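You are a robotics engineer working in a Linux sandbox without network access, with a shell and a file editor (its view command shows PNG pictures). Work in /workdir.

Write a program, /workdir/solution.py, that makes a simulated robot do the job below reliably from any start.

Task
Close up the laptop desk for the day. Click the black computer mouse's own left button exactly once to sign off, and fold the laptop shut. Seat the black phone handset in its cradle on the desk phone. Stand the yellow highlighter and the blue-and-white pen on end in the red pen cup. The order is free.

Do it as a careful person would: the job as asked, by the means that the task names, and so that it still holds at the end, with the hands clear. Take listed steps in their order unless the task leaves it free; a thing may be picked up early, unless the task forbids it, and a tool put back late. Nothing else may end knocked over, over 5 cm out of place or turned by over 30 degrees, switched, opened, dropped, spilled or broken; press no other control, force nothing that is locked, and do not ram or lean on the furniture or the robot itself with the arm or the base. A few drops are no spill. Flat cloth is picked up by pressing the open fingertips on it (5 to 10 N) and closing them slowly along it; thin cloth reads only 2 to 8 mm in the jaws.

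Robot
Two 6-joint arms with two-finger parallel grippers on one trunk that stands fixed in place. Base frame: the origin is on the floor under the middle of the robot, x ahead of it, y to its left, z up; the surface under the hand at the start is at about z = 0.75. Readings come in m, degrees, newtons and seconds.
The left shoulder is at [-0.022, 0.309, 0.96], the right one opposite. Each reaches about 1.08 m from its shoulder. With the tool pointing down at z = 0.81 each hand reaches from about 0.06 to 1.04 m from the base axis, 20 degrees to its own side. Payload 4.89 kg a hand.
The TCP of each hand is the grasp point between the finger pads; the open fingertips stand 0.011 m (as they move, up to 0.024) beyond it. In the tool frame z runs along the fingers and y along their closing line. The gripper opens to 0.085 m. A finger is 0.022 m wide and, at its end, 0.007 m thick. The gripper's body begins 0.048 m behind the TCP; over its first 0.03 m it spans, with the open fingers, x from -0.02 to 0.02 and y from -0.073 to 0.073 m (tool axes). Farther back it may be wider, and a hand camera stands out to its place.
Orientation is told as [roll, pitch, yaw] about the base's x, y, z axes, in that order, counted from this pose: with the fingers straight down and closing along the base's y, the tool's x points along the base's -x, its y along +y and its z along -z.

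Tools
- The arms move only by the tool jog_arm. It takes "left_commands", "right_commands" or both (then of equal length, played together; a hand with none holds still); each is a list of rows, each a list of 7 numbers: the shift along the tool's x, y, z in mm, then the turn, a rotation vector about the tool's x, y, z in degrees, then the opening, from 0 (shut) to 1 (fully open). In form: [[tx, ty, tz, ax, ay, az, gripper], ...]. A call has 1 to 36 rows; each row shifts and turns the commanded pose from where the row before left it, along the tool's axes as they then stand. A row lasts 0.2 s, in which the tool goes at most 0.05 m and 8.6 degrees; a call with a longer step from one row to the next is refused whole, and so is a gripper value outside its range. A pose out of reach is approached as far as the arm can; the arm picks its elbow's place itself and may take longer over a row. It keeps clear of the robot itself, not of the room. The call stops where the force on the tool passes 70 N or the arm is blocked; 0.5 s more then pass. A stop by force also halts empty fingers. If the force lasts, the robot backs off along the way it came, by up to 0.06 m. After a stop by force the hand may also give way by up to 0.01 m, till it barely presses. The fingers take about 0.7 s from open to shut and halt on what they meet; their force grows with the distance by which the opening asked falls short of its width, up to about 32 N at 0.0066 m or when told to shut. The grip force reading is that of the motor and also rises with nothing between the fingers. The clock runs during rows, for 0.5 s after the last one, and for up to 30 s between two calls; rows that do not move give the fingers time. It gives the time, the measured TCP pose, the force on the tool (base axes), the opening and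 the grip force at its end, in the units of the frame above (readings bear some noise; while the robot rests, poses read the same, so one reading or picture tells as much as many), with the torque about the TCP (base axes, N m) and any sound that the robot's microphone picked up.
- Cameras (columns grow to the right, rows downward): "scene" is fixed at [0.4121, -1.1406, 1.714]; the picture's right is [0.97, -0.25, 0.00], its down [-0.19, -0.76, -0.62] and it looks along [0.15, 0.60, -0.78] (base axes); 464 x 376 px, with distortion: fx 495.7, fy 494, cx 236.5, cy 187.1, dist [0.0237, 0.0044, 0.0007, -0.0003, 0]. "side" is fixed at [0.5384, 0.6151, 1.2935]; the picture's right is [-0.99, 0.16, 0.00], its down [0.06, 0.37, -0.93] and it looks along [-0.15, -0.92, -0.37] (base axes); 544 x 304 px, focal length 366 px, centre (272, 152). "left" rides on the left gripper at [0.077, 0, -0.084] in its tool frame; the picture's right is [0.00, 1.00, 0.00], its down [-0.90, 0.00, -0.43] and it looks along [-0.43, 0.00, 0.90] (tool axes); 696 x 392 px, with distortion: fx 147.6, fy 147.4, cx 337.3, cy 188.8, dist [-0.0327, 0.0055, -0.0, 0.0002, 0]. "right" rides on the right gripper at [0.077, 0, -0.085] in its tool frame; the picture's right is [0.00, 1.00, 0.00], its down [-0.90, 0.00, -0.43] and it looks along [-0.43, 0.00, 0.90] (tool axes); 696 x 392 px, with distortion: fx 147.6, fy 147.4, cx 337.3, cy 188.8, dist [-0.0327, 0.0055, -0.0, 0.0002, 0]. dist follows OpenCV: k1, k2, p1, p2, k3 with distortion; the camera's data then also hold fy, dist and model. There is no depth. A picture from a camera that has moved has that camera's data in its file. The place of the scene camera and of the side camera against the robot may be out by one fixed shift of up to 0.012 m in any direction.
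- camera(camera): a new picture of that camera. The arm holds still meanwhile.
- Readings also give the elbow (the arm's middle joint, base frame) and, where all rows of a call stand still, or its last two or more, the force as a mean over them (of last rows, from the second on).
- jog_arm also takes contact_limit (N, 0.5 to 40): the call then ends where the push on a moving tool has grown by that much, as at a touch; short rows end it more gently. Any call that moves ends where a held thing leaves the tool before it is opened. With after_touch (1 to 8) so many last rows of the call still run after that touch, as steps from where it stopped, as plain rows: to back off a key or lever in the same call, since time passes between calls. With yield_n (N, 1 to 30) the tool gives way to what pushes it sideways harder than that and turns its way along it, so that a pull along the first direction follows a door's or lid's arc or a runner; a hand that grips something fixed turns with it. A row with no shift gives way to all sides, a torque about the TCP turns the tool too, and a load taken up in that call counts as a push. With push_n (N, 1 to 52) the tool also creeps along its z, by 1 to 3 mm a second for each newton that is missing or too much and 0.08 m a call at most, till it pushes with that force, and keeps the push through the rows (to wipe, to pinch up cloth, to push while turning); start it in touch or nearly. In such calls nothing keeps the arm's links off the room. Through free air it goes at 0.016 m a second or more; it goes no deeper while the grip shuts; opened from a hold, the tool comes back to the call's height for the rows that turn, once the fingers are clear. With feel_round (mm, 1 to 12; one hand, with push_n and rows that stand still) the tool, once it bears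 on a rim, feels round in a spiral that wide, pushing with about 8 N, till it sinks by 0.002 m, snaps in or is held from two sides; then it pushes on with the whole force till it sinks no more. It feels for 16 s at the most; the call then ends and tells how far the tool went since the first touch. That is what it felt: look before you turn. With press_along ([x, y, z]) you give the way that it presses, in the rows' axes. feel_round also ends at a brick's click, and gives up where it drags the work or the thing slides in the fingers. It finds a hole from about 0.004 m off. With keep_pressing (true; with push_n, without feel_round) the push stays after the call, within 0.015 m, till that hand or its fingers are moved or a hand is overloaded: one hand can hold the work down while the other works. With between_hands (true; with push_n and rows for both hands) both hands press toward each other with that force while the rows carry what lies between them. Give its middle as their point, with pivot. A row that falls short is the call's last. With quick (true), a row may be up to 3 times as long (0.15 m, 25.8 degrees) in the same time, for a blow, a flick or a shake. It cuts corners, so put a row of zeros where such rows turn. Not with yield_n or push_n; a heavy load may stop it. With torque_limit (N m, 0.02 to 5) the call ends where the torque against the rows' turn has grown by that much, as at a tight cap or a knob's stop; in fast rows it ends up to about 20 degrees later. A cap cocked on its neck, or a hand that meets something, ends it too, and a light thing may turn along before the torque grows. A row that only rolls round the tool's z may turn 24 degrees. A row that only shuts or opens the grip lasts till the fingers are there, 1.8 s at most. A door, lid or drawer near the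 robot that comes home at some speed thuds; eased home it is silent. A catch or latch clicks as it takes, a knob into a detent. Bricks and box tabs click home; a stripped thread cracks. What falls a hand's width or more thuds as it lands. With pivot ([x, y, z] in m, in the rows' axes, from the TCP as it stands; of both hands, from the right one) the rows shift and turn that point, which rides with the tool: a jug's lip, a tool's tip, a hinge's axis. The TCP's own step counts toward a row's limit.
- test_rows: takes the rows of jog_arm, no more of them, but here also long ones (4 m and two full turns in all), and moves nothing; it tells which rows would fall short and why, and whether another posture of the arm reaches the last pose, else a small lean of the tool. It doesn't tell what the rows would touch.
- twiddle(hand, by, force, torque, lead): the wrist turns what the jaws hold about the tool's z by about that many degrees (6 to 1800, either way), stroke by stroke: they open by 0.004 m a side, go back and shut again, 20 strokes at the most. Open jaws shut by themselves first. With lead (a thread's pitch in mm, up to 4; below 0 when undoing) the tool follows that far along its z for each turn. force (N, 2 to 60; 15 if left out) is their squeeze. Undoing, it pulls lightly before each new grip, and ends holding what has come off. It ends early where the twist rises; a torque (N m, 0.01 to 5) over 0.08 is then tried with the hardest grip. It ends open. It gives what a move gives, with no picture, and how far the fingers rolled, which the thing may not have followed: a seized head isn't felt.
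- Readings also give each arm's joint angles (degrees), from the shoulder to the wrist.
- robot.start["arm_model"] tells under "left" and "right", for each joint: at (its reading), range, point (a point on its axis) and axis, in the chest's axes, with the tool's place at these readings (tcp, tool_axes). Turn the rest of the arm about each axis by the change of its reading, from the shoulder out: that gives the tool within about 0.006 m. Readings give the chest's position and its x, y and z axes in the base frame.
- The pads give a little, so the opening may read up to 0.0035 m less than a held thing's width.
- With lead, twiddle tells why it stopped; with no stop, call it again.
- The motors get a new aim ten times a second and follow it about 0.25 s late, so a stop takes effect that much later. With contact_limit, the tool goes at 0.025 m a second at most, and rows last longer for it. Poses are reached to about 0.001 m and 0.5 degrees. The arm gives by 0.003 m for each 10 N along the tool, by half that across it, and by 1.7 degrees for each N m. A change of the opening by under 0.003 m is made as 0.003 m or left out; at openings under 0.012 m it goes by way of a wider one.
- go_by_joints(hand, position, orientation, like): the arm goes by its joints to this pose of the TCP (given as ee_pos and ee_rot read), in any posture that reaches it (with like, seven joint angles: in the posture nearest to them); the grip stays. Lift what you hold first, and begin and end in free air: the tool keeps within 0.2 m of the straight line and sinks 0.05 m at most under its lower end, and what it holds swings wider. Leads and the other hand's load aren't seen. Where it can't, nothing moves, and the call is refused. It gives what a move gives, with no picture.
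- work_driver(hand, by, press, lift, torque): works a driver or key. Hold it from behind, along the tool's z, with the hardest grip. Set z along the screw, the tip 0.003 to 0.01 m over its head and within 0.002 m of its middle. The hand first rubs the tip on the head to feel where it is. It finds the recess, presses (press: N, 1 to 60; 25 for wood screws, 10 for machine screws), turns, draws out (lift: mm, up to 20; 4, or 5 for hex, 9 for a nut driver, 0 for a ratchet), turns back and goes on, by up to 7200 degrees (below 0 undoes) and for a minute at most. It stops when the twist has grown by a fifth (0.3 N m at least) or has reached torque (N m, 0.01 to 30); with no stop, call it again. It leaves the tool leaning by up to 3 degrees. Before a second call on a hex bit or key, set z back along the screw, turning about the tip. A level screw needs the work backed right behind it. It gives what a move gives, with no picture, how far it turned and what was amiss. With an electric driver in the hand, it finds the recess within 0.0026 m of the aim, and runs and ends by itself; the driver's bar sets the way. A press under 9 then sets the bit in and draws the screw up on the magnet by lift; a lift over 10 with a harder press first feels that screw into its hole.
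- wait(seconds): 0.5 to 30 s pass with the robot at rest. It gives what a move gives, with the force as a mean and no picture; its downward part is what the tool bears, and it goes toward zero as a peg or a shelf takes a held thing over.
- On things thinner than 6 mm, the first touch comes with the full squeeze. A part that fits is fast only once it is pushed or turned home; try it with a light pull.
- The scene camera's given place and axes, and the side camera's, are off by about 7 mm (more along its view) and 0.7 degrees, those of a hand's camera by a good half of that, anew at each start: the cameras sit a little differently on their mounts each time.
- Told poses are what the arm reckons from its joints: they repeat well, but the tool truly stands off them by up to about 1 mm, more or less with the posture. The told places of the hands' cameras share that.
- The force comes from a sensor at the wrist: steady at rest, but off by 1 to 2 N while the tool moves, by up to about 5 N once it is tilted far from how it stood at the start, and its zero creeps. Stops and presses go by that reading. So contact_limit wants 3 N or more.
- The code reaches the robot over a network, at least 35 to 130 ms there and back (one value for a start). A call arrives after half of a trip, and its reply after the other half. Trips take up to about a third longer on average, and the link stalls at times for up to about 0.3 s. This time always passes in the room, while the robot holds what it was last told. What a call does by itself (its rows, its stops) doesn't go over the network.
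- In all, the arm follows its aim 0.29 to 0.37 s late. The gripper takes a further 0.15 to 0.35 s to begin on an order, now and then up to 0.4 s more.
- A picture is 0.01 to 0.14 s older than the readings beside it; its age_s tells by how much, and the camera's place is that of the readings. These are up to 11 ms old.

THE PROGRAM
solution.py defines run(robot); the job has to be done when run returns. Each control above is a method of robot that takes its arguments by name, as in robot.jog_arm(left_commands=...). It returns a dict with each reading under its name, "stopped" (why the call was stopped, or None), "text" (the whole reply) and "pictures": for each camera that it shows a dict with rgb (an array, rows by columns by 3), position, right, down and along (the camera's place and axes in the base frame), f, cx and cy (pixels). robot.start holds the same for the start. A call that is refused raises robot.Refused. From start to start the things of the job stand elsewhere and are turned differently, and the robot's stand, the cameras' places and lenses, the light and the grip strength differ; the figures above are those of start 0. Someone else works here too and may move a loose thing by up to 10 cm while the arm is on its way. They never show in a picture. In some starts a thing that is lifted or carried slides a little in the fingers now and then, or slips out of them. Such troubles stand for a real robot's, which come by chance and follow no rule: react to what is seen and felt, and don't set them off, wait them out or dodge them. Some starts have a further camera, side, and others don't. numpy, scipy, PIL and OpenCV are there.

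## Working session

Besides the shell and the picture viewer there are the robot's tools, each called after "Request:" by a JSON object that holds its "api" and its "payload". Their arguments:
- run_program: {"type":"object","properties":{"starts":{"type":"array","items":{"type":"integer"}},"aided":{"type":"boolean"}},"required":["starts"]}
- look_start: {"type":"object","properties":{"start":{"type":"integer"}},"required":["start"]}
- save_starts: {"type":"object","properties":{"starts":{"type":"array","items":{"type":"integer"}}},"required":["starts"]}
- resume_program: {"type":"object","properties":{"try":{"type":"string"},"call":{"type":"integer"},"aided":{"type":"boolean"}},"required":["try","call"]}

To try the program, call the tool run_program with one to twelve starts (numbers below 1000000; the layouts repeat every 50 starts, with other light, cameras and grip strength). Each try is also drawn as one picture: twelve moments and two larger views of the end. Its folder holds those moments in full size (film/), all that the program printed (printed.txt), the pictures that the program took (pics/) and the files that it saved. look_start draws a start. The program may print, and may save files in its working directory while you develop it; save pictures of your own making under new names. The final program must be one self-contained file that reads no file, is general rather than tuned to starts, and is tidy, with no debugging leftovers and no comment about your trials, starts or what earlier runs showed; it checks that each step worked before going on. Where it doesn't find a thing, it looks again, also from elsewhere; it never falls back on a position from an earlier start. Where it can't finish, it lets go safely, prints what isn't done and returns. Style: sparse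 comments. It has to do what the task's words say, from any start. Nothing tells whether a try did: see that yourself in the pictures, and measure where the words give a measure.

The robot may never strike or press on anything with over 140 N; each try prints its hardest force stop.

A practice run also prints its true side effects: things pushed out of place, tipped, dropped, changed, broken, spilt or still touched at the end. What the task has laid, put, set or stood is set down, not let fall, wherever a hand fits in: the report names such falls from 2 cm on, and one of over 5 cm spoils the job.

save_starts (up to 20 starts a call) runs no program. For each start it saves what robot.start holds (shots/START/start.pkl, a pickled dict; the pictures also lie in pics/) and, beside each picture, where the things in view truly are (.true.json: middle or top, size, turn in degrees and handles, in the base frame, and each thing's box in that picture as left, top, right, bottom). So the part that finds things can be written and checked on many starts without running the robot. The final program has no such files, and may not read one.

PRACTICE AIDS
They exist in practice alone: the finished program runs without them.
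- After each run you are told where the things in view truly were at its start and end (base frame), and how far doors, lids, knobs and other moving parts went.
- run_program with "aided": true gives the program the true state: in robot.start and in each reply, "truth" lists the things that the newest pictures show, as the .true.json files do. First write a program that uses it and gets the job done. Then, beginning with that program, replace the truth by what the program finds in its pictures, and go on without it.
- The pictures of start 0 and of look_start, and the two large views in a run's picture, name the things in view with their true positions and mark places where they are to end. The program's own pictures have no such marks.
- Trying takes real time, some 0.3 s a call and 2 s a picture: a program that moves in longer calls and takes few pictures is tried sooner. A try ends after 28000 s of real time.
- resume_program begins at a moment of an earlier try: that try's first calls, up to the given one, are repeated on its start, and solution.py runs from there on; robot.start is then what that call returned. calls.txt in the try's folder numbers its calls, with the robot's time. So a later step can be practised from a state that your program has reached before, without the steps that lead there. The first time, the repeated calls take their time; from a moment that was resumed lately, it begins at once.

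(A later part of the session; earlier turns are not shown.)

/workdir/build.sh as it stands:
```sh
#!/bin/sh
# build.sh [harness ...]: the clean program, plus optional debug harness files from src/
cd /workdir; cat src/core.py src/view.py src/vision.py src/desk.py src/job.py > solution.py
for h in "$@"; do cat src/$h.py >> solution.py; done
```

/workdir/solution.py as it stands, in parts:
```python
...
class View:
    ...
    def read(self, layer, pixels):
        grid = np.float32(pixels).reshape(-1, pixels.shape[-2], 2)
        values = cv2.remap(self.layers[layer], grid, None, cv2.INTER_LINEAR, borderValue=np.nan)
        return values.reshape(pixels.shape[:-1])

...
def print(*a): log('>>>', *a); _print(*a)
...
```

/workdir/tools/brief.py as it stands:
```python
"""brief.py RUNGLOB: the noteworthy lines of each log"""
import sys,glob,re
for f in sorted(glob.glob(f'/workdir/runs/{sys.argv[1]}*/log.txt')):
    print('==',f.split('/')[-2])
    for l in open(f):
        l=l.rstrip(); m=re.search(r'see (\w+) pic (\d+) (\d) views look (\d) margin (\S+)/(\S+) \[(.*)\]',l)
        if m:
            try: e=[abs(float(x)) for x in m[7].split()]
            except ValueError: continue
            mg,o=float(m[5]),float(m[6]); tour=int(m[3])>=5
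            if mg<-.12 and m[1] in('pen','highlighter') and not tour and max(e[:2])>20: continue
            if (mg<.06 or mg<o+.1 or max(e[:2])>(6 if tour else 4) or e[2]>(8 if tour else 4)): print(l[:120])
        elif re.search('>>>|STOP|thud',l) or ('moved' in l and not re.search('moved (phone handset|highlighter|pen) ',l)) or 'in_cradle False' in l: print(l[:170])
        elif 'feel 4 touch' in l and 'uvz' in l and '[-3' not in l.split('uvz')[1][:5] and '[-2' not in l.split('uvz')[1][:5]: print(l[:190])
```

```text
truly, at the start (base frame, m): computer mouse left key middle [0.407, -0.577, 0.784], slid to -0.0 (shut 0.0, open 0.002); phone handset middle [0.636, -0.541, 0.825], turned -161.0 degrees; phone cradle top [0.839, -0.853, 0.762], turned -140.0 degrees; laptop lid middle [0.866, -0.56, 0.879], turned to 75.0 degrees (shut 0.0, open 125.0); highlighter middle [0.364, -0.369, 0.758], turned 178.0 degrees; pen cup middle [0.273, -0.241, 0.803], turned 172.0 degrees; pen middle [0.36, -0.06, 0.755], turned -180.0 degrees; keyboard ctrl key middle [0.476, -0.012, 0.767], slid to -0.0 (shut 0.0, open 0.003); keyboard alt key middle [0.486, -0.043, 0.767], slid to -0.0 (shut 0.0, open 0.003); keyboard shift key middle [0.497, -0.007, 0.768], slid to -0.0 (shut 0.0, open 0.003); keyboard z key middle [0.505, -0.037, 0.768], slid to -0.0 (shut 0.0, open 0.003); keyboard caps key middle [0.515, 0.002, 0.769], slid to -0.0 (shut 0.0, open 0.003); keyboard x key middle [0.511, -0.055, 0.768], slid to -0.0 (shut 0.0, open 0.003); keyboard a key middle [0.523, -0.023, 0.769], slid to -0.0 (shut 0.0, open 0.003); computer mouse right key middle [0.418, -0.597, 0.784], slid to -0.0 (shut 0.0, open 0.002); keyboard s key middle [0.528, -0.041, 0.769], slid to -0.0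 (shut 0.0, open 0.003)
truly, at the end (base frame, m): computer mouse left key middle [0.407, -0.578, 0.784], slid to -0.0 (shut 0.0, open 0.002); phone handset middle [0.837, -0.854, 0.837], turned -140.0 degrees; phone cradle top [0.839, -0.853, 0.762], turned -140.0 degrees; laptop lid middle [0.785, -0.56, 0.775], turned to -0.0 degrees (shut 0.0, open 125.0); highlighter middle [0.275, -0.259, 0.799], turned -87.0 degrees; pen cup middle [0.273, -0.241, 0.803], turned 172.0 degrees; pen middle [0.257, -0.215, 0.824], turned -150.0 degrees; highlighter cap middle [0.274, -0.251, 0.77], turned -87.0 degrees; keyboard right alt key middle [0.533, -0.198, 0.767], slid to -0.0 (shut 0.0, open 0.003); keyboard right ctrl key middle [0.543, -0.23, 0.767], slid to -0.0 (shut 0.0, open 0.003); keyboard space key middle [0.51, -0.121, 0.767], slid to -0.0 (shut 0.0, open 0.003); keyboard left key middle [0.554, -0.266, 0.767], slid to -0.0 (shut 0.0, open 0.003); keyboard down key middle [0.56, -0.285, 0.767], slid to -0.0 (shut 0.0, open 0.003); mouse mat middle [0.385, -0.56, 0.751], turned -80.0 degrees; keyboard point key middle [0.55, -0.182, 0.768], slid to -0.0 (shut 0.0, open 0.003); keyboard comma key middle [0.544, -0.164, 0.768], slid to -0.0 (shut 0.0, open 0.003)
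truly, parts that move: computer mouse left key slides from 0 (shut) to 2 (open) mm: -0 at the start, -0 to -0 on the way, -0 at the end; laptop lid turns from 0 (shut) to 125 (open) degrees: 75 at the start, -0 to 75 on the way, -0 at the end; keyboard ctrl key slides from 0 (shut) to 3 (open) mm: -0 at the start, -0 to -0 on the way, -0 at the end; keyboard alt key slides from 0 (shut) to 3 (open) mm: -0 at the start, -0 to -0 on the way, -0 at the end; keyboard shift key slides from 0 (shut) to 3 (open) mm: -0 at the start, -0 to -0 on the way, -0 at the end; keyboard z key slides from 0 (shut) to 3 (open) mm: -0 at the start, -0 to -0 on the way, -0 at the end; keyboard caps key slides from 0 (shut) to 3 (open) mm: -0 at the start, -0 to -0 on the way, -0 at the end; keyboard x key slides from 0 (shut) to 3 (open) mm: -0 at the start, -0 to -0 on the way, -0 at the end
Setback: the mouse has moved
Setback: it slipped out of the fingers
All done.

start 563: the program ran to its end; ended at 301 s after 177 calls; force stops 0; side effects: none; picture: runs/026_start563/film.png
truly, at the start (base frame, m): computer mouse left key middle [0.407, -0.528, 0.784], slid to -0.0 (shut 0.0, open 0.002); phone handset middle [0.584, -0.54, 0.825], turned -3.0 degrees; phone cradle top [0.839, -0.804, 0.762], turned -140.0 degrees; laptop lid middle [0.866, -0.51, 0.879], turned to 75.0 degrees (shut 0.0, open 125.0); highlighter middle [0.363, -0.319, 0.758], turned 178.0 degrees; pen cup middle [0.337, -0.16, 0.803], turned -98.0 degrees; pen middle [0.36, -0.01, 0.755], turned 180.0 degrees; computer mouse right key middle [0.418, -0.547, 0.784], slid to -0.0 (shut 0.0, open 0.002); keyboard c key middle [0.517, -0.023, 0.768], slid to -0.0 (shut 0.0, open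 0.003); keyboard v key middle [0.522, -0.041, 0.768], slid to -0.0 (shut 0.0, open 0.003); keyboard x key middle [0.511, -0.005, 0.768], slid to -0.0 (shut 0.0, open 0.003); keyboard alt key middle [0.486, 0.006, 0.767], slid to -0.0 (shut 0.0, open 0.003); keyboard space key middle [0.51, -0.071, 0.767], slid to -0.0 (shut 0.0, open 0.003); computer mouse middle [0.39, -0.55, 0.771], turned -60.0 degrees; keyboard z key middle [0.505, 0.013, 0.768], slid to -0.0 (shut 0.0, open 0.003); keyboard f key middle [0.539, -0.028, 0.769], slid to -0.0 (shut 0.0, open 0.003)
truly, at the end (base frame, m): computer mouse left key middle [0.407, -0.528, 0.784], slid to -0.0 (shut 0.0, open 0.002); phone handset middle [0.838, -0.806, 0.837], turned 40.0 degrees; phone cradle top [0.839, -0.804, 0.762], turned -140.0 degrees; laptop lid middle [0.785, -0.51, 0.775], turned to -0.0 degrees (shut 0.0, open 125.0); highlighter middle [0.348, -0.173, 0.799], turned -46.0 degrees; pen cup middle [0.337, -0.16, 0.803], turned -98.0 degrees; pen middle [0.334, -0.131, 0.824], turned -171.0 degrees; highlighter cap middle [0.342, -0.167, 0.77], turned -46.0 degrees; keyboard right alt key middle [0.533, -0.148, 0.767], slid to -0.0 (shut 0.0, open 0.003); keyboard right ctrl key middle [0.543, -0.18, 0.767], slid to -0.0 (shut 0.0, open 0.003); keyboard space key middle [0.51, -0.071, 0.767], slid to -0.0 (shut 0.0, open 0.003); keyboard left key middle [0.554, -0.217, 0.767], slid to -0.0 (shut 0.0, open 0.003); keyboard point key middle [0.55, -0.132, 0.768], slid to -0.0 (shut 0.0, open 0.003); keyboard comma key middle [0.544, -0.114, 0.768], slid to -0.0 (shut 0.0, open 0.003); keyboard slash key middle [0.555, -0.15, 0.768], slid to -0.0 (shut 0.0, open 0.003); keyboard down key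 middle [0.56, -0.235, 0.767], slid to -0.0 (shut 0.0, open 0.003)
truly, parts that move: computer mouse left key slides from 0 (shut) to 2 (open) mm: -0 at the start, -0 to -0 on the way, -0 at the end; laptop lid turns from 0 (shut) to 125 (open) degrees: 75 at the start, -0 to 75 on the way, -0 at the end; computer mouse right key slides from 0 (shut) to 2 (open) mm: -0 at the start, -0 to -0 on the way, -0 at the end; keyboard c key slides from 0 (shut) to 3 (open) mm: -0 at the start, -0 to -0 on the way, -0 at the end; keyboard v key slides from 0 (shut) to 3 (open) mm: -0 at the start, -0 to -0 on the way, -0 at the end; keyboard x key slides from 0 (shut) to 3 (open) mm: -0 at the start, -0 to -0 on the way, -0 at the end; keyboard alt key slides from 0 (shut) to 3 (open) mm: -0 at the start, -0 to -0 on the way, -0 at the end; keyboard space key slides from 0 (shut) to 3 (open) mm: -0 at the start, -0 to -0 on the way, -0 at the end
All done.

start 614: the program ran to its end; ended at 324 s after 188 calls; force stops 0; side effects: none; picture: runs/026_start614/film.png
truly, at the start (base frame, m): computer mouse left key middle [0.407, -0.528, 0.784], slid to -0.0 (shut 0.0, open 0.002); phone handset middle [0.619, -0.69, 0.825], turned -16.0 degrees; phone cradle top [0.839, -0.804, 0.762], turned -140.0 degrees; laptop lid middle [0.866, -0.51, 0.879], turned to 75.0 degrees (shut 0.0, open 125.0); highlighter middle [0.363, -0.319, 0.758], turned 178.0 degrees; pen cup middle [0.296, -0.202, 0.803], turned -45.0 degrees; pen middle [0.36, -0.01, 0.755], turned 180.0 degrees; task lamp head middle [0.712, -0.625, 1.356], turned to -0.0 degrees (shut -30.0, open 40.0); laser copier power key middle [0.556, -0.775, 0.988], slid to -0.0 (shut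 0.0, open 0.003); laser copier scan key middle [0.388, -0.909, 0.988], slid to -0.0 (shut 0.0, open 0.003); keyboard alt key middle [0.486, 0.006, 0.767], slid to -0.0 (shut 0.0, open 0.003); keyboard ctrl key middle [0.476, 0.038, 0.767], slid to -0.0 (shut 0.0, open 0.003); keyboard z key middle [0.505, 0.013, 0.768], slid to -0.0 (shut 0.0, open 0.003); keyboard shift key middle [0.497, 0.042, 0.768], slid to -0.0 (shut 0.0, open 0.003); keyboard x key middle [0.511, -0.005, 0.768], slid to -0.0 (shut 0.0, open 0.003); keyboard c key middle [0.517, -0.023, 0.768], slid to -0.0 (shut 0.0, open 0.003)
truly, at the end (base frame, m): computer mouse left key middle [0.407, -0.528, 0.784], slid to -0.0 (shut 0.0, open 0.002); phone handset middle [0.838, -0.806, 0.837], turned 40.0 degrees; phone cradle top [0.839, -0.804, 0.762], turned -140.0 degrees; laptop lid middle [0.785, -0.51, 0.775], turned to -0.0 degrees (shut 0.0, open 125.0); highlighter middle [0.298, -0.21, 0.799], turned -75.0 degrees; pen cup middle [0.296, -0.202, 0.803], turned -45.0 degrees; pen middle [0.28, -0.177, 0.824], turned -150.0 degrees; highlighter cap middle [0.298, -0.21, 0.768], turned -75.0 degrees; keyboard right alt key middle [0.533, -0.148, 0.767], slid to -0.0 (shut 0.0, open 0.003); keyboard right ctrl key middle [0.543, -0.18, 0.767], slid to -0.0 (shut 0.0, open 0.003); keyboard left key middle [0.554, -0.217, 0.767], slid to -0.0 (shut 0.0, open 0.003); keyboard space key middle [0.51, -0.071, 0.767], slid to -0.0 (shut 0.0, open 0.003); keyboard down key middle [0.56, -0.235, 0.767], slid to -0.0 (shut 0.0, open 0.003); mouse mat middle [0.385, -0.51, 0.751], turned -80.0 degrees; keyboard point key middle [0.55, -0.132, 0.768], slid to -0.0 (shut 0.0, open 0.003); keyboard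 slash key middle [0.555, -0.15, 0.768], slid to -0.0 (shut 0.0, open 0.003)
truly, parts that move: computer mouse left key slides from 0 (shut) to 2 (open) mm: -0 at the start, -0 to -0 on the way, -0 at the end; laptop lid turns from 0 (shut) to 125 (open) degrees: 75 at the start, -0 to 75 on the way, -0 at the end; task lamp head turns from -30 (shut) to 40 (open) degrees: -0 at the start, -0 to -0 on the way, -0 at the end; laser copier power key slides from 0 (shut) to 3 (open) mm: -0 at the start, -0 to -0 on the way, -0 at the end; laser copier scan key slides from 0 (shut) to 3 (open) mm: -0 at the start, -0 to -0 on the way, -0 at the end; keyboard alt key slides from 0 (shut) to 3 (open) mm: -0 at the start, -0 to -0 on the way, -0 at the end; keyboard ctrl key slides from 0 (shut) to 3 (open) mm: -0 at the start, -0 to -0 on the way, -0 at the end; keyboard z key slides from 0 (shut) to 3 (open) mm: -0 at the start, -0 to -0 on the way, -0 at the end
Setback: the laptop has moved
All done.

start 1207: the program ran to its end; ended at 351 s after 206 calls; force stops 0; side effects: none; picture: runs/026_start1207/film.png
truly, at the start (base frame, m): computer mouse left key middle [0.457, -0.577, 0.784], slid to -0.0 (shut 0.0, open 0.002); phone handset middle [0.501, -0.731, 0.825], turned 56.0 degrees; phone cradle top [0.889, -0.853, 0.762], turned -140.0 degrees; laptop lid middle [0.916, -0.56, 0.879], turned to 75.0 degrees (shut 0.0, open 125.0); highlighter middle [0.414, -0.369, 0.758], turned 178.0 degrees; pen cup middle [0.325, -0.228, 0.803], turned 141.0 degrees; pen middle [0.41, -0.06, 0.755], turned -180.0 degrees; laser copier power key middle [0.606, -0.825, 0.988], slid to -0.0 (shut 0.0, open 0.003); computer mouse right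 key middle [0.468, -0.597, 0.784], slid to -0.0 (shut 0.0, open 0.002); computer mouse middle [0.44, -0.6, 0.771], turned -60.0 degrees; mouse mat middle [0.435, -0.56, 0.751], turned -80.0 degrees; laser copier scan key middle [0.438, -0.959, 0.988], slid to -0.0 (shut 0.0, open 0.003); desk stapler arm middle [0.418, -0.84, 0.791], turned to -0.0 degrees (shut 0.0, open 8.0); laser copier copy key middle [0.403, -0.987, 0.988], slid to -0.0 (shut 0.0, open 0.003); task lamp head middle [0.763, -0.675, 1.356], turned to -0.0 degrees (shut -30.0, open 40.0); keyboard ctrl key middle [0.526, -0.012, 0.767], slid to -0.0 (shut 0.0, open 0.003)
truly, at the end (base frame, m): computer mouse left key middle [0.457, -0.578, 0.784], slid to -0.0 (shut 0.0, open 0.002); phone handset middle [0.889, -0.857, 0.837], turned 40.0 degrees; phone cradle top [0.889, -0.853, 0.762], turned -140.0 degrees; laptop lid middle [0.835, -0.56, 0.775], turned to -0.0 degrees (shut 0.0, open 125.0); highlighter middle [0.329, -0.244, 0.799], turned -76.0 degrees; pen cup middle [0.325, -0.228, 0.803], turned 141.0 degrees; pen middle [0.317, -0.2, 0.824], turned -154.0 degrees; highlighter cap middle [0.327, -0.235, 0.77], turned -76.0 degrees; keyboard right alt key middle [0.583, -0.198, 0.767], slid to -0.0 (shut 0.0, open 0.003); keyboard space key middle [0.56, -0.121, 0.767], slid to -0.0 (shut 0.0, open 0.003); keyboard right ctrl key middle [0.593, -0.23, 0.767], slid to -0.0 (shut 0.0, open 0.003); keyboard left key middle [0.604, -0.266, 0.767], slid to -0.0 (shut 0.0, open 0.003); keyboard comma key middle [0.594, -0.164, 0.768], slid to -0.0 (shut 0.0, open 0.003); keyboard m key middle [0.589, -0.146, 0.768], slid to -0.0 (shut 0.0, open 0.003); keyboard point key middle [0.6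, -0.182, 0.768], slid to -0.0 (shut 0.0, open 0.003); keyboard n key middle [0.583, -0.127, 0.768], slid to -0.0 (shut 0.0, open 0.003)
truly, parts that move: computer mouse left key slides from 0 (shut) to 2 (open) mm: -0 at the start, -0 to -0 on the way, -0 at the end; laptop lid turns from 0 (shut) to 125 (open) degrees: 75 at the start, -0 to 75 on the way, -0 at the end; laser copier power key slides from 0 (shut) to 3 (open) mm: -0 at the start, -0 to -0 on the way, -0 at the end; computer mouse right key slides from 0 (shut) to 2 (open) mm: -0 at the start, -0 to -0 on the way, -0 at the end; laser copier scan key slides from 0 (shut) to 3 (open) mm: -0 at the start, -0 to -0 on the way, -0 at the end; desk stapler arm turns from 0 (shut) to 8 (open) degrees: -0 at the start, -0 to -0 on the way, -0 at the end; laser copier copy key slides from 0 (shut) to 3 (open) mm: -0 at the start, -0 to -0 on the way, -0 at the end; task lamp head turns from -30 (shut) to 40 (open) degrees: -0 at the start, -0 to -0 on the way, -0 at the end
Setback: it slipped out of the fingers
All done.

start 1260: the program ran to its end; ended at 345 s after 194 calls; force stops 0; side effects: none; picture: runs/026_start1260/film.png
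truly, at the start (base frame, m): computer mouse left key middle [0.407, -0.577, 0.784], slid to -0.0 (shut 0.0, open 0.002); phone handset middle [0.531, -0.555, 0.825], turned -133.0 degrees; phone cradle top [0.839, -0.853, 0.762], turned -140.0 degrees; laptop lid middle [0.866, -0.56, 0.879], turned to 75.0 degrees (shut 0.0, open 125.0); highlighter middle [0.364, -0.369, 0.758], turned 178.0 degrees; pen cup middle [0.271, -0.279, 0.803], turned -92.0 degrees; pen middle [0.36, -0.06, 0.755], turned -180.0 degrees; computer mouse right key middle [0.418, -0.597, 0.784], slid to -0.0 (shut 0.0, open 0.002); keyboard shift key middle [0.497, -0.007, 0.768], slid to -0.0 (shut 0.0, open 0.003); keyboard ctrl key middle [0.476, -0.012, 0.767], slid to -0.0 (shut 0.0, open 0.003); keyboard caps key middle [0.515, 0.002, 0.769], slid to -0.0 (shut 0.0, open 0.003); keyboard a key middle [0.523, -0.023, 0.769], slid to -0.0 (shut 0.0, open 0.003); keyboard z key middle [0.505, -0.037, 0.768], slid to -0.0 (shut 0.0, open 0.003); keyboard tab key middle [0.534, 0.011, 0.77], slid to -0.0 (shut 0.0, open 0.003); keyboard alt key middle [0.486, -0.043, 0.767], slid to -0.0 (shut 0.0, open 0.003); keyboard q key middle [0.541, -0.012, 0.77], slid to -0.0 (shut 0.0, open 0.003)
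truly, at the end (base frame, m): computer mouse left key middle [0.407, -0.577, 0.784], slid to -0.0 (shut 0.0, open 0.002); phone handset middle [0.838, -0.856, 0.837], turned -140.0 degrees; phone cradle top [0.839, -0.853, 0.762], turned -140.0 degrees; laptop lid middle [0.785, -0.56, 0.775], turned to -0.0 degrees (shut 0.0, open 125.0); highlighter middle [0.258, -0.289, 0.799], turned -137.0 degrees; pen cup middle [0.271, -0.279, 0.803], turned -92.0 degrees; pen middle [0.28, -0.25, 0.824], turned -149.0 degrees; highlighter cap middle [0.263, -0.283, 0.77], turned -137.0 degrees; keyboard right alt key middle [0.533, -0.198, 0.767], slid to -0.0 (shut 0.0, open 0.003); keyboard space key middle [0.51, -0.121, 0.767], slid to -0.0 (shut 0.0, open 0.003); keyboard right ctrl key middle [0.543, -0.23, 0.767], slid to -0.0 (shut 0.0, open 0.003); keyboard left key middle [0.554, -0.266, 0.767], slid to -0.0 (shut 0.0, open 0.003); mouse mat middle [0.385, -0.56, 0.751], turned -80.0 degrees; keyboard comma key middle [0.544, -0.164, 0.768], slid to -0.0 (shut 0.0, open 0.003); keyboard point key middle [0.55, -0.182, 0.768], slid to -0.0 (shut 0.0, open 0.003); keyboard m key middle [0.539, -0.146, 0.768], slid to -0.0 (shut 0.0, open 0.003)
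truly, parts that move: computer mouse left key slides from 0 (shut) to 2 (open) mm: -0 at the start, -0 to -0 on the way, -0 at the end; laptop lid turns from 0 (shut) to 125 (open) degrees: 75 at the start, -0 to 75 on the way, -0 at the end; computer mouse right key slides from 0 (shut) to 2 (open) mm: -0 at the start, -0 to -0 on the way, -0 at the end; keyboard shift key slides from 0 (shut) to 3 (open) mm: -0 at the start, -0 to -0 on the way, -0 at the end; keyboard ctrl key slides from 0 (shut) to 3 (open) mm: -0 at the start, -0 to -0 on the way, -0 at the end; keyboard caps key slides from 0 (shut) to 3 (open) mm: -0 at the start, -0 to -0 on the way, -0 at the end; keyboard a key slides from 0 (shut) to 3 (open) mm: -0 at the start, -0 to -0 on the way, -0 at the end; keyboard z key slides from 0 (shut) to 3 (open) mm: -0 at the start, -0 to -0 on the way, -0 at the end
Setback: the mouse has moved
All done.

start 1415: the program ran to its end; ended at 363 s after 207 calls; force stops 0; side effects: none; picture: runs/026_start1415/film.png
truly, at the start (base frame, m): computer mouse left key middle [0.407, -0.528, 0.784], slid to -0.0 (shut 0.0, open 0.002); phone handset middle [0.573, -0.478, 0.825], turned 41.0 degrees; phone cradle top [0.839, -0.804, 0.762], turned -140.0 degrees; laptop lid middle [0.866, -0.51, 0.879], turned to 75.0 degrees (shut 0.0, open 125.0); highlighter middle [0.363, -0.319, 0.758], turned 178.0 degrees; pen cup middle [0.335, -0.187, 0.803], turned 49.0 degrees; pen middle [0.36, -0.01, 0.755], turned 180.0 degrees; laser copier power key middle [0.556, -0.775, 0.988], slid to -0.0 (shut 0.0, open 0.003); task lamp head middle [0.712, -0.625, 1.356], turned to -0.0 degrees (shut -30.0, open 40.0); keyboard space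 key middle [0.51, -0.071, 0.767], slid to -0.0 (shut 0.0, open 0.003); keyboard alt key middle [0.486, 0.006, 0.767], slid to -0.0 (shut 0.0, open 0.003); keyboard c key middle [0.517, -0.023, 0.768], slid to -0.0 (shut 0.0, open 0.003); keyboard v key middle [0.522, -0.041, 0.768], slid to -0.0 (shut 0.0, open 0.003); keyboard x key middle [0.511, -0.005, 0.768], slid to -0.0 (shut 0.0, open 0.003); keyboard b key middle [0.528, -0.059, 0.768], slid to -0.0 (shut 0.0, open 0.003); keyboard ctrl key middle [0.476, 0.038, 0.767], slid to -0.0 (shut 0.0, open 0.003)
truly, at the end (base frame, m): computer mouse left key middle [0.407, -0.528, 0.784], slid to -0.0 (shut 0.0, open 0.002); phone handset middle [0.836, -0.805, 0.837], turned 40.0 degrees; phone cradle top [0.839, -0.804, 0.762], turned -140.0 degrees; laptop lid middle [0.785, -0.51, 0.775], turned to -0.0 degrees (shut 0.0, open 125.0); highlighter middle [0.344, -0.202, 0.799], turned -47.0 degrees; pen cup middle [0.335, -0.188, 0.803], turned 49.0 degrees; pen middle [0.325, -0.16, 0.824], turned 86.0 degrees; highlighter cap middle [0.339, -0.197, 0.77], turned -47.0 degrees; keyboard right alt key middle [0.533, -0.148, 0.767], slid to -0.0 (shut 0.0, open 0.003); keyboard right ctrl key middle [0.543, -0.18, 0.767], slid to -0.0 (shut 0.0, open 0.003); keyboard left key middle [0.554, -0.217, 0.767], slid to -0.0 (shut 0.0, open 0.003); keyboard down key middle [0.56, -0.235, 0.767], slid to -0.0 (shut 0.0, open 0.003); keyboard space key middle [0.51, -0.071, 0.767], slid to -0.0 (shut 0.0, open 0.003); keyboard right key middle [0.565, -0.253, 0.767], slid to -0.0 (shut 0.0, open 0.003); keyboard slash key middle [0.555, -0.15, 0.768], slid to -0.0 (shut 0.0, open 0.003); keyboard right shift key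 middle [0.563, -0.176, 0.768], slid to -0.0 (shut 0.0, open 0.003)
truly, parts that move: computer mouse left key slides from 0 (shut) to 2 (open) mm: -0 at the start, -0 to -0 on the way, -0 at the end; laptop lid turns from 0 (shut) to 125 (open) degrees: 75 at the start, -0 to 75 on the way, -0 at the end; laser copier power key slides from 0 (shut) to 3 (open) mm: -0 at the start, -0 to -0 on the way, -0 at the end; task lamp head turns from -30 (shut) to 40 (open) degrees: -0 at the start, -0 to -0 on the way, -0 at the end; keyboard space key slides from 0 (shut) to 3 (open) mm: -0 at the start, -0 to -0 on the way, -0 at the end; keyboard alt key slides from 0 (shut) to 3 (open) mm: -0 at the start, -0 to -0 on the way, -0 at the end; keyboard c key slides from 0 (shut) to 3 (open) mm: -0 at the start, -0 to -0 on the way, -0 at the end; keyboard v key slides from 0 (shut) to 3 (open) mm: -0 at the start, -0 to -0 on the way, -0 at the end
Setback: it slipped out of the fingers
All done.

start 1518: the program ran to its end; ended at 361 s after 203 calls; force stops 0; side effects: none; picture: runs/026_start1518/film.png
truly, at the start (base frame, m): computer mouse left key middle [0.407, -0.578, 0.784], slid to -0.0 (shut 0.0, open 0.002); phone handset middle [0.581, -0.626, 0.825], turned 76.0 degrees; phone cradle top [0.839, -0.854, 0.762], turned -140.0 degrees; laptop lid middle [0.866, -0.56, 0.879], turned to 75.0 degrees (shut 0.0, open 125.0); highlighter middle [0.363, -0.369, 0.758], turned 178.0 degrees; pen cup middle [0.375, -0.212, 0.803], turned -109.0 degrees; pen middle [0.36, -0.06, 0.755], turned 180.0 degrees; laser copier scan key middle [0.388, -0.959, 0.988], slid to -0.0 (shut 0.0, open 0.003); laser copier copy key middle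 [0.353, -0.987, 0.988], slid to -0.0 (shut 0.0, open 0.003); laser copier power key middle [0.556, -0.825, 0.988], slid to -0.0 (shut 0.0, open 0.003); wad of bills middle [0.572, -1.029, 1.052], turned -149.0 degrees; copier toner door middle [0.457, -0.918, 0.848], turned to 0.0 degrees (shut 0.0, open 90.0); desk stapler arm middle [0.368, -0.84, 0.791], turned to -0.0 degrees (shut 0.0, open 8.0); laser copier lid middle [0.567, -1.055, 1.014], turned to -0.0 degrees (shut 0.0, open 75.0); keyboard ctrl key middle [0.476, -0.012, 0.767], slid to -0.0 (shut 0.0, open 0.003); keyboard shift key middle [0.497, -0.008, 0.768], slid to -0.0 (shut 0.0, open 0.003)
truly, at the end (base frame, m): computer mouse left key middle [0.407, -0.578, 0.784], slid to -0.0 (shut 0.0, open 0.002); phone handset middle [0.837, -0.856, 0.837], turned 40.0 degrees; phone cradle top [0.839, -0.854, 0.762], turned -140.0 degrees; laptop lid middle [0.785, -0.56, 0.775], turned to -0.0 degrees (shut 0.0, open 125.0); highlighter middle [0.387, -0.224, 0.799], turned -46.0 degrees; pen cup middle [0.375, -0.212, 0.803], turned -109.0 degrees; pen middle [0.368, -0.183, 0.824], turned -165.0 degrees; highlighter cap middle [0.38, -0.217, 0.77], turned -46.0 degrees; keyboard right alt key middle [0.533, -0.198, 0.767], slid to -0.0 (shut 0.0, open 0.003); keyboard right ctrl key middle [0.543, -0.23, 0.767], slid to -0.0 (shut 0.0, open 0.003); keyboard space key middle [0.51, -0.121, 0.767], slid to -0.0 (shut 0.0, open 0.003); keyboard left key middle [0.554, -0.267, 0.767], slid to -0.0 (shut 0.0, open 0.003); keyboard point key middle [0.55, -0.182, 0.768], slid to -0.0 (shut 0.0, open 0.003); keyboard comma key middle [0.544, -0.164, 0.768], slid to -0.0 (shut 0.0, open 0.003); keyboard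 slash key middle [0.555, -0.2, 0.768], slid to -0.0 (shut 0.0, open 0.003); keyboard m key middle [0.539, -0.146, 0.768], slid to -0.0 (shut 0.0, open 0.003)
truly, parts that move: computer mouse left key slides from 0 (shut) to 2 (open) mm: -0 at the start, -0 to -0 on the way, -0 at the end; laptop lid turns from 0 (shut) to 125 (open) degrees: 75 at the start, -0 to 75 on the way, -0 at the end; laser copier scan key slides from 0 (shut) to 3 (open) mm: -0 at the start, -0 to -0 on the way, -0 at the end; laser copier copy key slides from 0 (shut) to 3 (open) mm: -0 at the start, -0 to -0 on the way, -0 at the end; laser copier power key slides from 0 (shut) to 3 (open) mm: -0 at the start, -0 to -0 on the way, -0 at the end; copier toner door turns from 0 (shut) to 90 (open) degrees: 0 at the start, 0 to 0 on the way, 0 at the end; desk stapler arm turns from 0 (shut) to 8 (open) degrees: -0 at the start, -0 to -0 on the way, -0 at the end; laser copier lid turns from 0 (shut) to 75 (open) degrees: -0 at the start, -0 to -0 on the way, -0 at the end
Setback: the mouse has moved
All done.

start 2279: the program ran to its end; ended at 317 s after 185 calls; force stops 0; side effects: none; picture: runs/026_start2279/film.png
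truly, at the start (base frame, m): computer mouse left key middle [0.407, -0.527, 0.784], slid to -0.0 (shut 0.0, open 0.002); phone handset middle [0.453, -0.686, 0.825], turned -77.0 degrees; phone cradle top [0.839, -0.803, 0.762], turned -140.0 degrees; laptop lid middle [0.866, -0.51, 0.879], turned to 75.0 degrees (shut 0.0, open 125.0); highlighter middle [0.364, -0.319, 0.758], turned 178.0 degrees; pen cup middle [0.353, -0.198, 0.803], turned -89.0 degrees; pen middle [0.36, -0.01, 0.755], turned -180.0 degrees; laser copier power key middle [0.556, -0.775, 0.988], slid to -0.0 (shut 0.0, open 0.003); task lamp head middle [0.713, -0.625, 1.356], turned to -0.0 degrees (shut -30.0, open 40.0); laser copier scan key middle [0.388, -0.909, 0.988], slid to -0.0 (shut 0.0, open 0.003); keyboard c key middle [0.517, -0.023, 0.768], slid to -0.0 (shut 0.0, open 0.003); keyboard x key middle [0.511, -0.005, 0.768], slid to -0.0 (shut 0.0, open 0.003); keyboard alt key middle [0.486, 0.007, 0.767], slid to -0.0 (shut 0.0, open 0.003); keyboard v key middle [0.522, -0.041, 0.768], slid to -0.0 (shut 0.0, open 0.003); keyboard z key middle [0.505, 0.013, 0.768], slid to -0.0 (shut 0.0, open 0.003); keyboard space key middle [0.51, -0.071, 0.767], slid to -0.0 (shut 0.0, open 0.003)
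truly, at the end (base frame, m): computer mouse left key middle [0.407, -0.527, 0.784], slid to -0.0 (shut 0.0, open 0.002); phone handset middle [0.839, -0.806, 0.837], turned -141.0 degrees; phone cradle top [0.839, -0.803, 0.762], turned -140.0 degrees; laptop lid middle [0.785, -0.51, 0.775], turned to -0.0 degrees (shut 0.0, open 125.0); highlighter middle [0.364, -0.214, 0.799], turned -47.0 degrees; pen cup middle [0.353, -0.2, 0.803], turned -90.0 degrees; pen middle [0.345, -0.171, 0.824], turned -166.0 degrees; highlighter cap middle [0.359, -0.208, 0.77], turned -47.0 degrees; keyboard right alt key middle [0.533, -0.148, 0.767], slid to -0.0 (shut 0.0, open 0.003); keyboard right ctrl key middle [0.543, -0.18, 0.767], slid to -0.0 (shut 0.0, open 0.003); keyboard left key middle [0.554, -0.216, 0.767], slid to -0.0 (shut 0.0, open 0.003); keyboard down key middle [0.56, -0.235, 0.767], slid to -0.0 (shut 0.0, open 0.003); keyboard space key middle [0.51, -0.071, 0.767], slid to -0.0 (shut 0.0, open 0.003); keyboard right key middle [0.565, -0.253, 0.767], slid to -0.0 (shut 0.0, open 0.003); keyboard slash key middle [0.555, -0.15, 0.768], slid to -0.0 (shut 0.0, open 0.003); keyboard point key middle [0.55, -0.132, 0.768], slid to -0.0 (shut 0.0, open 0.003)
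truly, parts that move: computer mouse left key slides from 0 (shut) to 2 (open) mm: -0 at the start, -0 to -0 on the way, -0 at the end; laptop lid turns from 0 (shut) to 125 (open) degrees: 75 at the start, -0 to 75 on the way, -0 at the end; laser copier power key slides from 0 (shut) to 3 (open) mm: -0 at the start, -0 to -0 on the way, -0 at the end; task lamp head turns from -30 (shut) to 40 (open) degrees: -0 at the start, -0 to -0 on the way, -0 at the end; laser copier scan key slides from 0 (shut) to 3 (open) mm: -0 at the start, -0 to -0 on the way, -0 at the end; keyboard c key slides from 0 (shut) to 3 (open) mm: -0 at the start, -0 to -0 on the way, -0 at the end; keyboard x key slides from 0 (shut) to 3 (open) mm: -0 at the start, -0 to -0 on the way, -0 at the end; keyboard alt key slides from 0 (shut) to 3 (open) mm: -0 at the start, -0 to -0 on the way, -0 at the end
All done.

start 3036: the program ran to its end; ended at 295 s after 180 calls; force stops 0; side effects: none; picture: runs/026_start3036/film.png
truly, at the start (base frame, m): computer mouse left key middle [0.507, -0.577, 0.784], slid to -0.0 (shut 0.0, open 0.002); phone handset middle [0.649, -0.728, 0.825], turned 57.0 degrees; phone cradle top [0.939, -0.853, 0.762], turned -140.0 degrees; laptop lid middle [0.966, -0.56, 0.879], turned to 75.0 degrees (shut 0.0, open 125.0); highlighter middle [0.464, -0.369, 0.758], turned 178.0 degrees; pen cup middle [0.418, -0.294, 0.803], turned -174.0 degrees; pen middle [0.46, -0.06, 0.755], turned -180.0 degrees; keyboard ctrl key middle [0.576, -0.012, 0.767], slid to -0.0 (shut 0.0, open 0.003); keyboard alt key middle [0.586, -0.043, 0.767], slid to -0.0 (shut 0.0, open 0.003); keyboard shift key middle [0.597, -0.007, 0.768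], slid to -0.0 (shut 0.0, open 0.003); keyboard z key middle [0.605, -0.037, 0.768], slid to -0.0 (shut 0.0, open 0.003); computer mouse right key middle [0.518, -0.597, 0.784], slid to -0.0 (shut 0.0, open 0.002); keyboard x key middle [0.611, -0.055, 0.768], slid to -0.0 (shut 0.0, open 0.003); keyboard space key middle [0.61, -0.121, 0.767], slid to -0.0 (shut 0.0, open 0.003); keyboard c key middle [0.617, -0.073, 0.768], slid to -0.0 (shut 0.0, open 0.003); keyboard v key middle [0.622, -0.091, 0.768], slid to -0.0 (shut 0.0, open 0.003)
truly, at the end (base frame, m): computer mouse left key middle [0.507, -0.578, 0.784], slid to -0.0 (shut 0.0, open 0.002); phone handset middle [0.937, -0.856, 0.837], turned 40.0 degrees; phone cradle top [0.939, -0.853, 0.762], turned -140.0 degrees; laptop lid middle [0.885, -0.56, 0.775], turned to -0.0 degrees (shut 0.0, open 125.0); highlighter middle [0.426, -0.311, 0.799], turned -62.0 degrees; pen cup middle [0.418, -0.296, 0.803], turned -176.0 degrees; pen middle [0.415, -0.267, 0.824], turned -162.0 degrees; highlighter cap middle [0.422, -0.304, 0.77], turned -62.0 degrees; mouse mat middle [0.485, -0.56, 0.751], turned -80.0 degrees; keyboard right ctrl key middle [0.643, -0.23, 0.767], slid to -0.0 (shut 0.0, open 0.003); keyboard left key middle [0.654, -0.266, 0.767], slid to -0.0 (shut 0.0, open 0.003); keyboard right alt key middle [0.633, -0.198, 0.767], slid to -0.0 (shut 0.0, open 0.003); keyboard down key middle [0.66, -0.285, 0.767], slid to -0.0 (shut 0.0, open 0.003); computer mouse middle [0.49, -0.6, 0.771], turned -60.0 degrees; computer mouse right key middle [0.518, -0.597, 0.784], slid to -0.0 (shut 0.0, open 0.002); keyboard right key middle [0.665, -0.303, 0.767], slid to -0.0 (shut 0.0, open 0.003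)
truly, parts that move: computer mouse left key slides from 0 (shut) to 2 (open) mm: -0 at the start, -0 to -0 on the way, -0 at the end; laptop lid turns from 0 (shut) to 125 (open) degrees: 75 at the start, -0 to 75 on the way, -0 at the end; keyboard ctrl key slides from 0 (shut) to 3 (open) mm: -0 at the start, -0 to -0 on the way, -0 at the end; keyboard alt key slides from 0 (shut) to 3 (open) mm: -0 at the start, -0 to -0 on the way, -0 at the end; keyboard shift key slides from 0 (shut) to 3 (open) mm: -0 at the start, -0 to -0 on the way, -0 at the end; keyboard z key slides from 0 (shut) to 3 (open) mm: -0 at the start, -0 to -0 on the way, -0 at the end; computer mouse right key slides from 0 (shut) to 2 (open) mm: -0 at the start, -0 to -0 on the way, -0 at the end; keyboard x key slides from 0 (shut) to 3 (open) mm: -0 at the start, -0 to -0 on the way, -0 at the end
All done.
```

```bash
cd /workdir; python3 tools/brief.py 026 | grep -v "see highlighter.* 1 views.*margin -" | cut -c1-170; grep -h HEARD runs/026_*/log.txt | sed 's/^ *[0-9]* *//' | sort | uniq -c; grep -h in_cradle runs/026_*/log.txt | grep -o "'tilt.*" | sort | uniq -c
```

```text
== 026_start1207
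   29  see mouse pic 7 7 views look 0 margin 0.15/0.10 [ 2.2 -9.6 19.9]
  211   STOP stopped in row 4 (right hand): the held thing left the tool; the commanded pose  [0.4501, -0.3707, 0.8319]
  211 >>> Setback: it slipped out of the fingers
  228  see highlighter pic 33 1 views look 0 margin 0.49/-9.00 [  8.   -0.5 171.8]
  316  pen_in_hand pic 49 was [34.1 -0.1 35.8] now [34.1 -0.1 35.8] true [34.  -0.7 36.5] tip moved 0
  351 >>> All done.
== 026_start1260
  130 >>> Setback: the mouse has moved
  149  see mouse pic 21 3 views look 0 margin 0.24/0.14 [-1.3  1.1 -0.4]
  315  pen_in_hand pic 46 was [26.7  0.5 50.7] now [26.7  0.5 50.7] true [25.4 -0.5 50.4] tip moved 0
  345 >>> All done.
== 026_start1415
  277   STOP stopped in row 5 (right hand): the held thing left the tool; the commanded pose  [0.3194, 0.0642, 0.8995]
  277 >>> Setback: it slipped out of the fingers
  295  see pen pic 43 1 views look 0 margin 0.32/-0.13 [  -0.8   -1.5 -179.1]
  298  see pen pic 44 1 views look 0 margin 0.32/-0.14 [   0.1   -1.9 -179.3]
  330  pen_in_hand pic 50 was [33.7 -0.1 35.6] now [33.7 -0.1 35.6] true [33.8 -0.1 35.9] tip moved 0
  363 >>> All done.
== 026_start1518
  120  see mouse pic 17 3 views look 0 margin 0.17/0.13 [-1.2  0.4 -1. ]
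  148 >>> Setback: the mouse has moved
  328  pen_in_hand pic 49 was [27.5  0.8 51.4] now [27.5  0.8 51.4] true [26.3 -0.  50.3] tip moved 0
  360 >>> All done.
== 026_start172
  204   STOP stopped in row 4 (right hand): the held thing left the tool; the commanded pose  [0.45, -0.371, 0.8325]
  204 >>> Setback: it slipped out of the fingers
  220  see highlighter pic 33 1 views look 0 margin 0.46/-9.00 [  9.5  -1.3 161.5]
  309  pen_in_hand pic 49 was [27.3  0.7 50.5] now [27.3  0.7 50.5] true [25.8 -0.1 50.4] tip moved 0
  340 >>> All done.
== 026_start226
   98    feel 4 touch [0.8497, -0.7943, 0.8955] [-1.1, -1.9, -1.6] 0.046 in hand [17.5 -0.7 53.1] tilt 6 | uvz [2.2 7.3 3. ] yaw 0.0 q 57.9
  280  pen_in_hand pic 42 was [27.   0.4 51.6] now [27.6  0.4 50.9] true [28.  -0.  51.5] tip moved 2
  314 >>> All done.
== 026_start2279
  282  pen_in_hand pic 42 was [27.7  0.7 49.8] now [27.2  0.7 50.4] true [25.4 -0.1 49.2] tip moved 2
  317 >>> All done.
== 026_start281
   28  see handset pic 7 7 views look 0 margin -0.13/-0.20 [-47.3 274.   45.2]
   76  see handset pic 15 7 views look 0 margin -0.03/-0.07 [-3.2  0.2 10.1]
  164 >>> Setback: the mouse has moved
  271   STOP stopped in row 4 (right hand): the held thing left the tool; the commanded pose  [0.4009, -0.3709, 0.8323]
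  271 >>> Setback: it slipped out of the fingers
  287  see highlighter pic 44 1 views look 0 margin 0.49/-0.20 [   7.4    0.7 -178.7]
  375  pen_in_hand pic 60 was [30.8  0.3 43.5] now [30.8  0.3 43.5] true [29.7  0.4 42.7] tip moved 0
  408 >>> All done.
== 026_start3036
   28  see mouse pic 7 7 views look 0 margin 0.19/0.03 [ -1.2 -15.8  20.4]
  264  pen_in_hand pic 42 was [27.9  0.3 50.3] now [27.9  0.3 50.3] true [26.2  0.4 50.6] tip moved 0
  295 >>> All done.
== 026_start36
   29  see mouse pic 7 7 views look 0 margin 0.05/0.01 [  1.  -12.7  20.8]
  269  see cup pic 39 1 views look 0 margin 0.46/-0.08 [-0.   4.7  0.5]
  292  pen_in_hand pic 42 was [26.7  0.3 51.6] now [28.   0.3 51.6] true [26.  -0.2 51.5] tip moved 2
  322 >>> All done.
== 026_start563
   92    feel 4 touch [0.8489, -0.7935, 0.8958] [-1.6, -0.6, -0.5] 0.0463 in hand [16.4 -1.1 51.8] tilt 6 | uvz [0.8 7.2 5. ] yaw 1.0 q 57.9
  270  pen_in_hand pic 42 was [26.7  1.2 51.8] now [26.7  1.2 51.8] true [25.7 -0.6 51.3] tip moved 0
  301 >>> All done.
== 026_start614
  151 >>> Setback: the laptop has moved
  290  pen_in_hand pic 45 was [26.4 -0.1 50.8] now [26.4 -0.1 50.8] true [27.8  0.8 51.6] tip moved 0
  324 >>> All done.
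     12 HEARD click
     12 'tilt': 0}
```

```bash
cd /workdir && ./build.sh && cp solution.py old/solution_final_candidate.py && wc -l solution.py && awk 'length>120' solution.py; python3 -m pyflakes solution.py 2>&1 | head; grep -nE "open\(|pickle|truth|import os|import sys|\.save|imwrite|time\.sleep" solution.py; python3 - <<'E'
import ast,re,collections
src=open('/workdir/solution.py').read(); t=ast.parse(src)
names=collections.Counter(re.findall(r'[A-Za-z_]\w*',src))
defs=[n.name for n in ast.walk(t) if isinstance(n,(ast.FunctionDef,ast.ClassDef))]
defs+=[m.id for n in t.body if isinstance(n,ast.Assign) for x in n.targets for m in ast.walk(x) if isinstance(m,ast.Name)]
defs+=[a.asname or a.name for n in t.body if isinstance(n,(ast.Import,ast.ImportFrom)) for a in n.names]
print('unused:',[d for d in defs if names[d]<2 and not d.startswith('__')])
E
grep -nE "#" solution.py | grep -v -- "-----" | cut -c1-160; tail -5 solution.py
```

```text
1368 solution.py
python3.13: No module named pyflakes
unused: []
123:GIVE = 0.00025  # metres per newton
216:        # The hand also has to keep off the arm's own links, short of the wrist, and off its base.
580:# One way that a thing can look: its coloured parts, the support that proves it, and its own frame above the desk.
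615:PEN_COLLAR, PEN_HOLD = 0.0238, 0.046  # from the pen's middle to its cap and to where it is held
616:BLUR = 0.002  # how far the colours of the held pen bleed past its collar and its tip
666:            Box(copier, (0.012, -0.39, 0.27), (0.35, -0.053, 0.34)),  # paper stack
667:            Box(desk, (0.365, -1, 0), (1, 2, 1)), Box(desk, (0.22, -1, 0.56), (1, 2, 1)),  # wall and shelf
668:            Box(desk, (-0.02, 0.09, 0.565), (0.4, 0.165, 0.7)),  # lamp
669:            Box(desk, (0.21, -0.4, 0), (0.4, -0.125, 0.44)),  # plant and its leaves
671:            Box(desk @ placed(-0.037, 0.393, 0, 17), (0, 0, 0), (0.155, 0.45, 0.025)),  # keyboard
672:            Box(desk @ placed(-0.24, -0.035, 0, 35), (-0.08, -0.02, 0), (0.08, 0.02, 0.06)),  # stapler
673:            Box(desk, (0.12, 0.44, 0), (0.34, 0.72, 0.035))]  # cables
869:            # What stands inside hides the cup's red wall on its side; what leans on the outside does not.
912:# Tilts of the fingers, and how far from the head they take hold. The highlighter is shorter than the cup is deep.
916:# The tool's pose in the stick's frame, and the width between the jaws.
969:BUTTON = np.array([0.043, 0.019, 0.034])  # where the shut fingertips meet the mouse, in its frame
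971:# Ways to stand in the cup: the side, counted from the fingers' heading, how far out the foot is, and the lean.
1152:        # A touch on the cradle's top tells how far the handset has slid in the fingers.
        print("Not done: " + ", ".join(left) if left else "All done.")


def run(robot):
    Job(robot).run()
```

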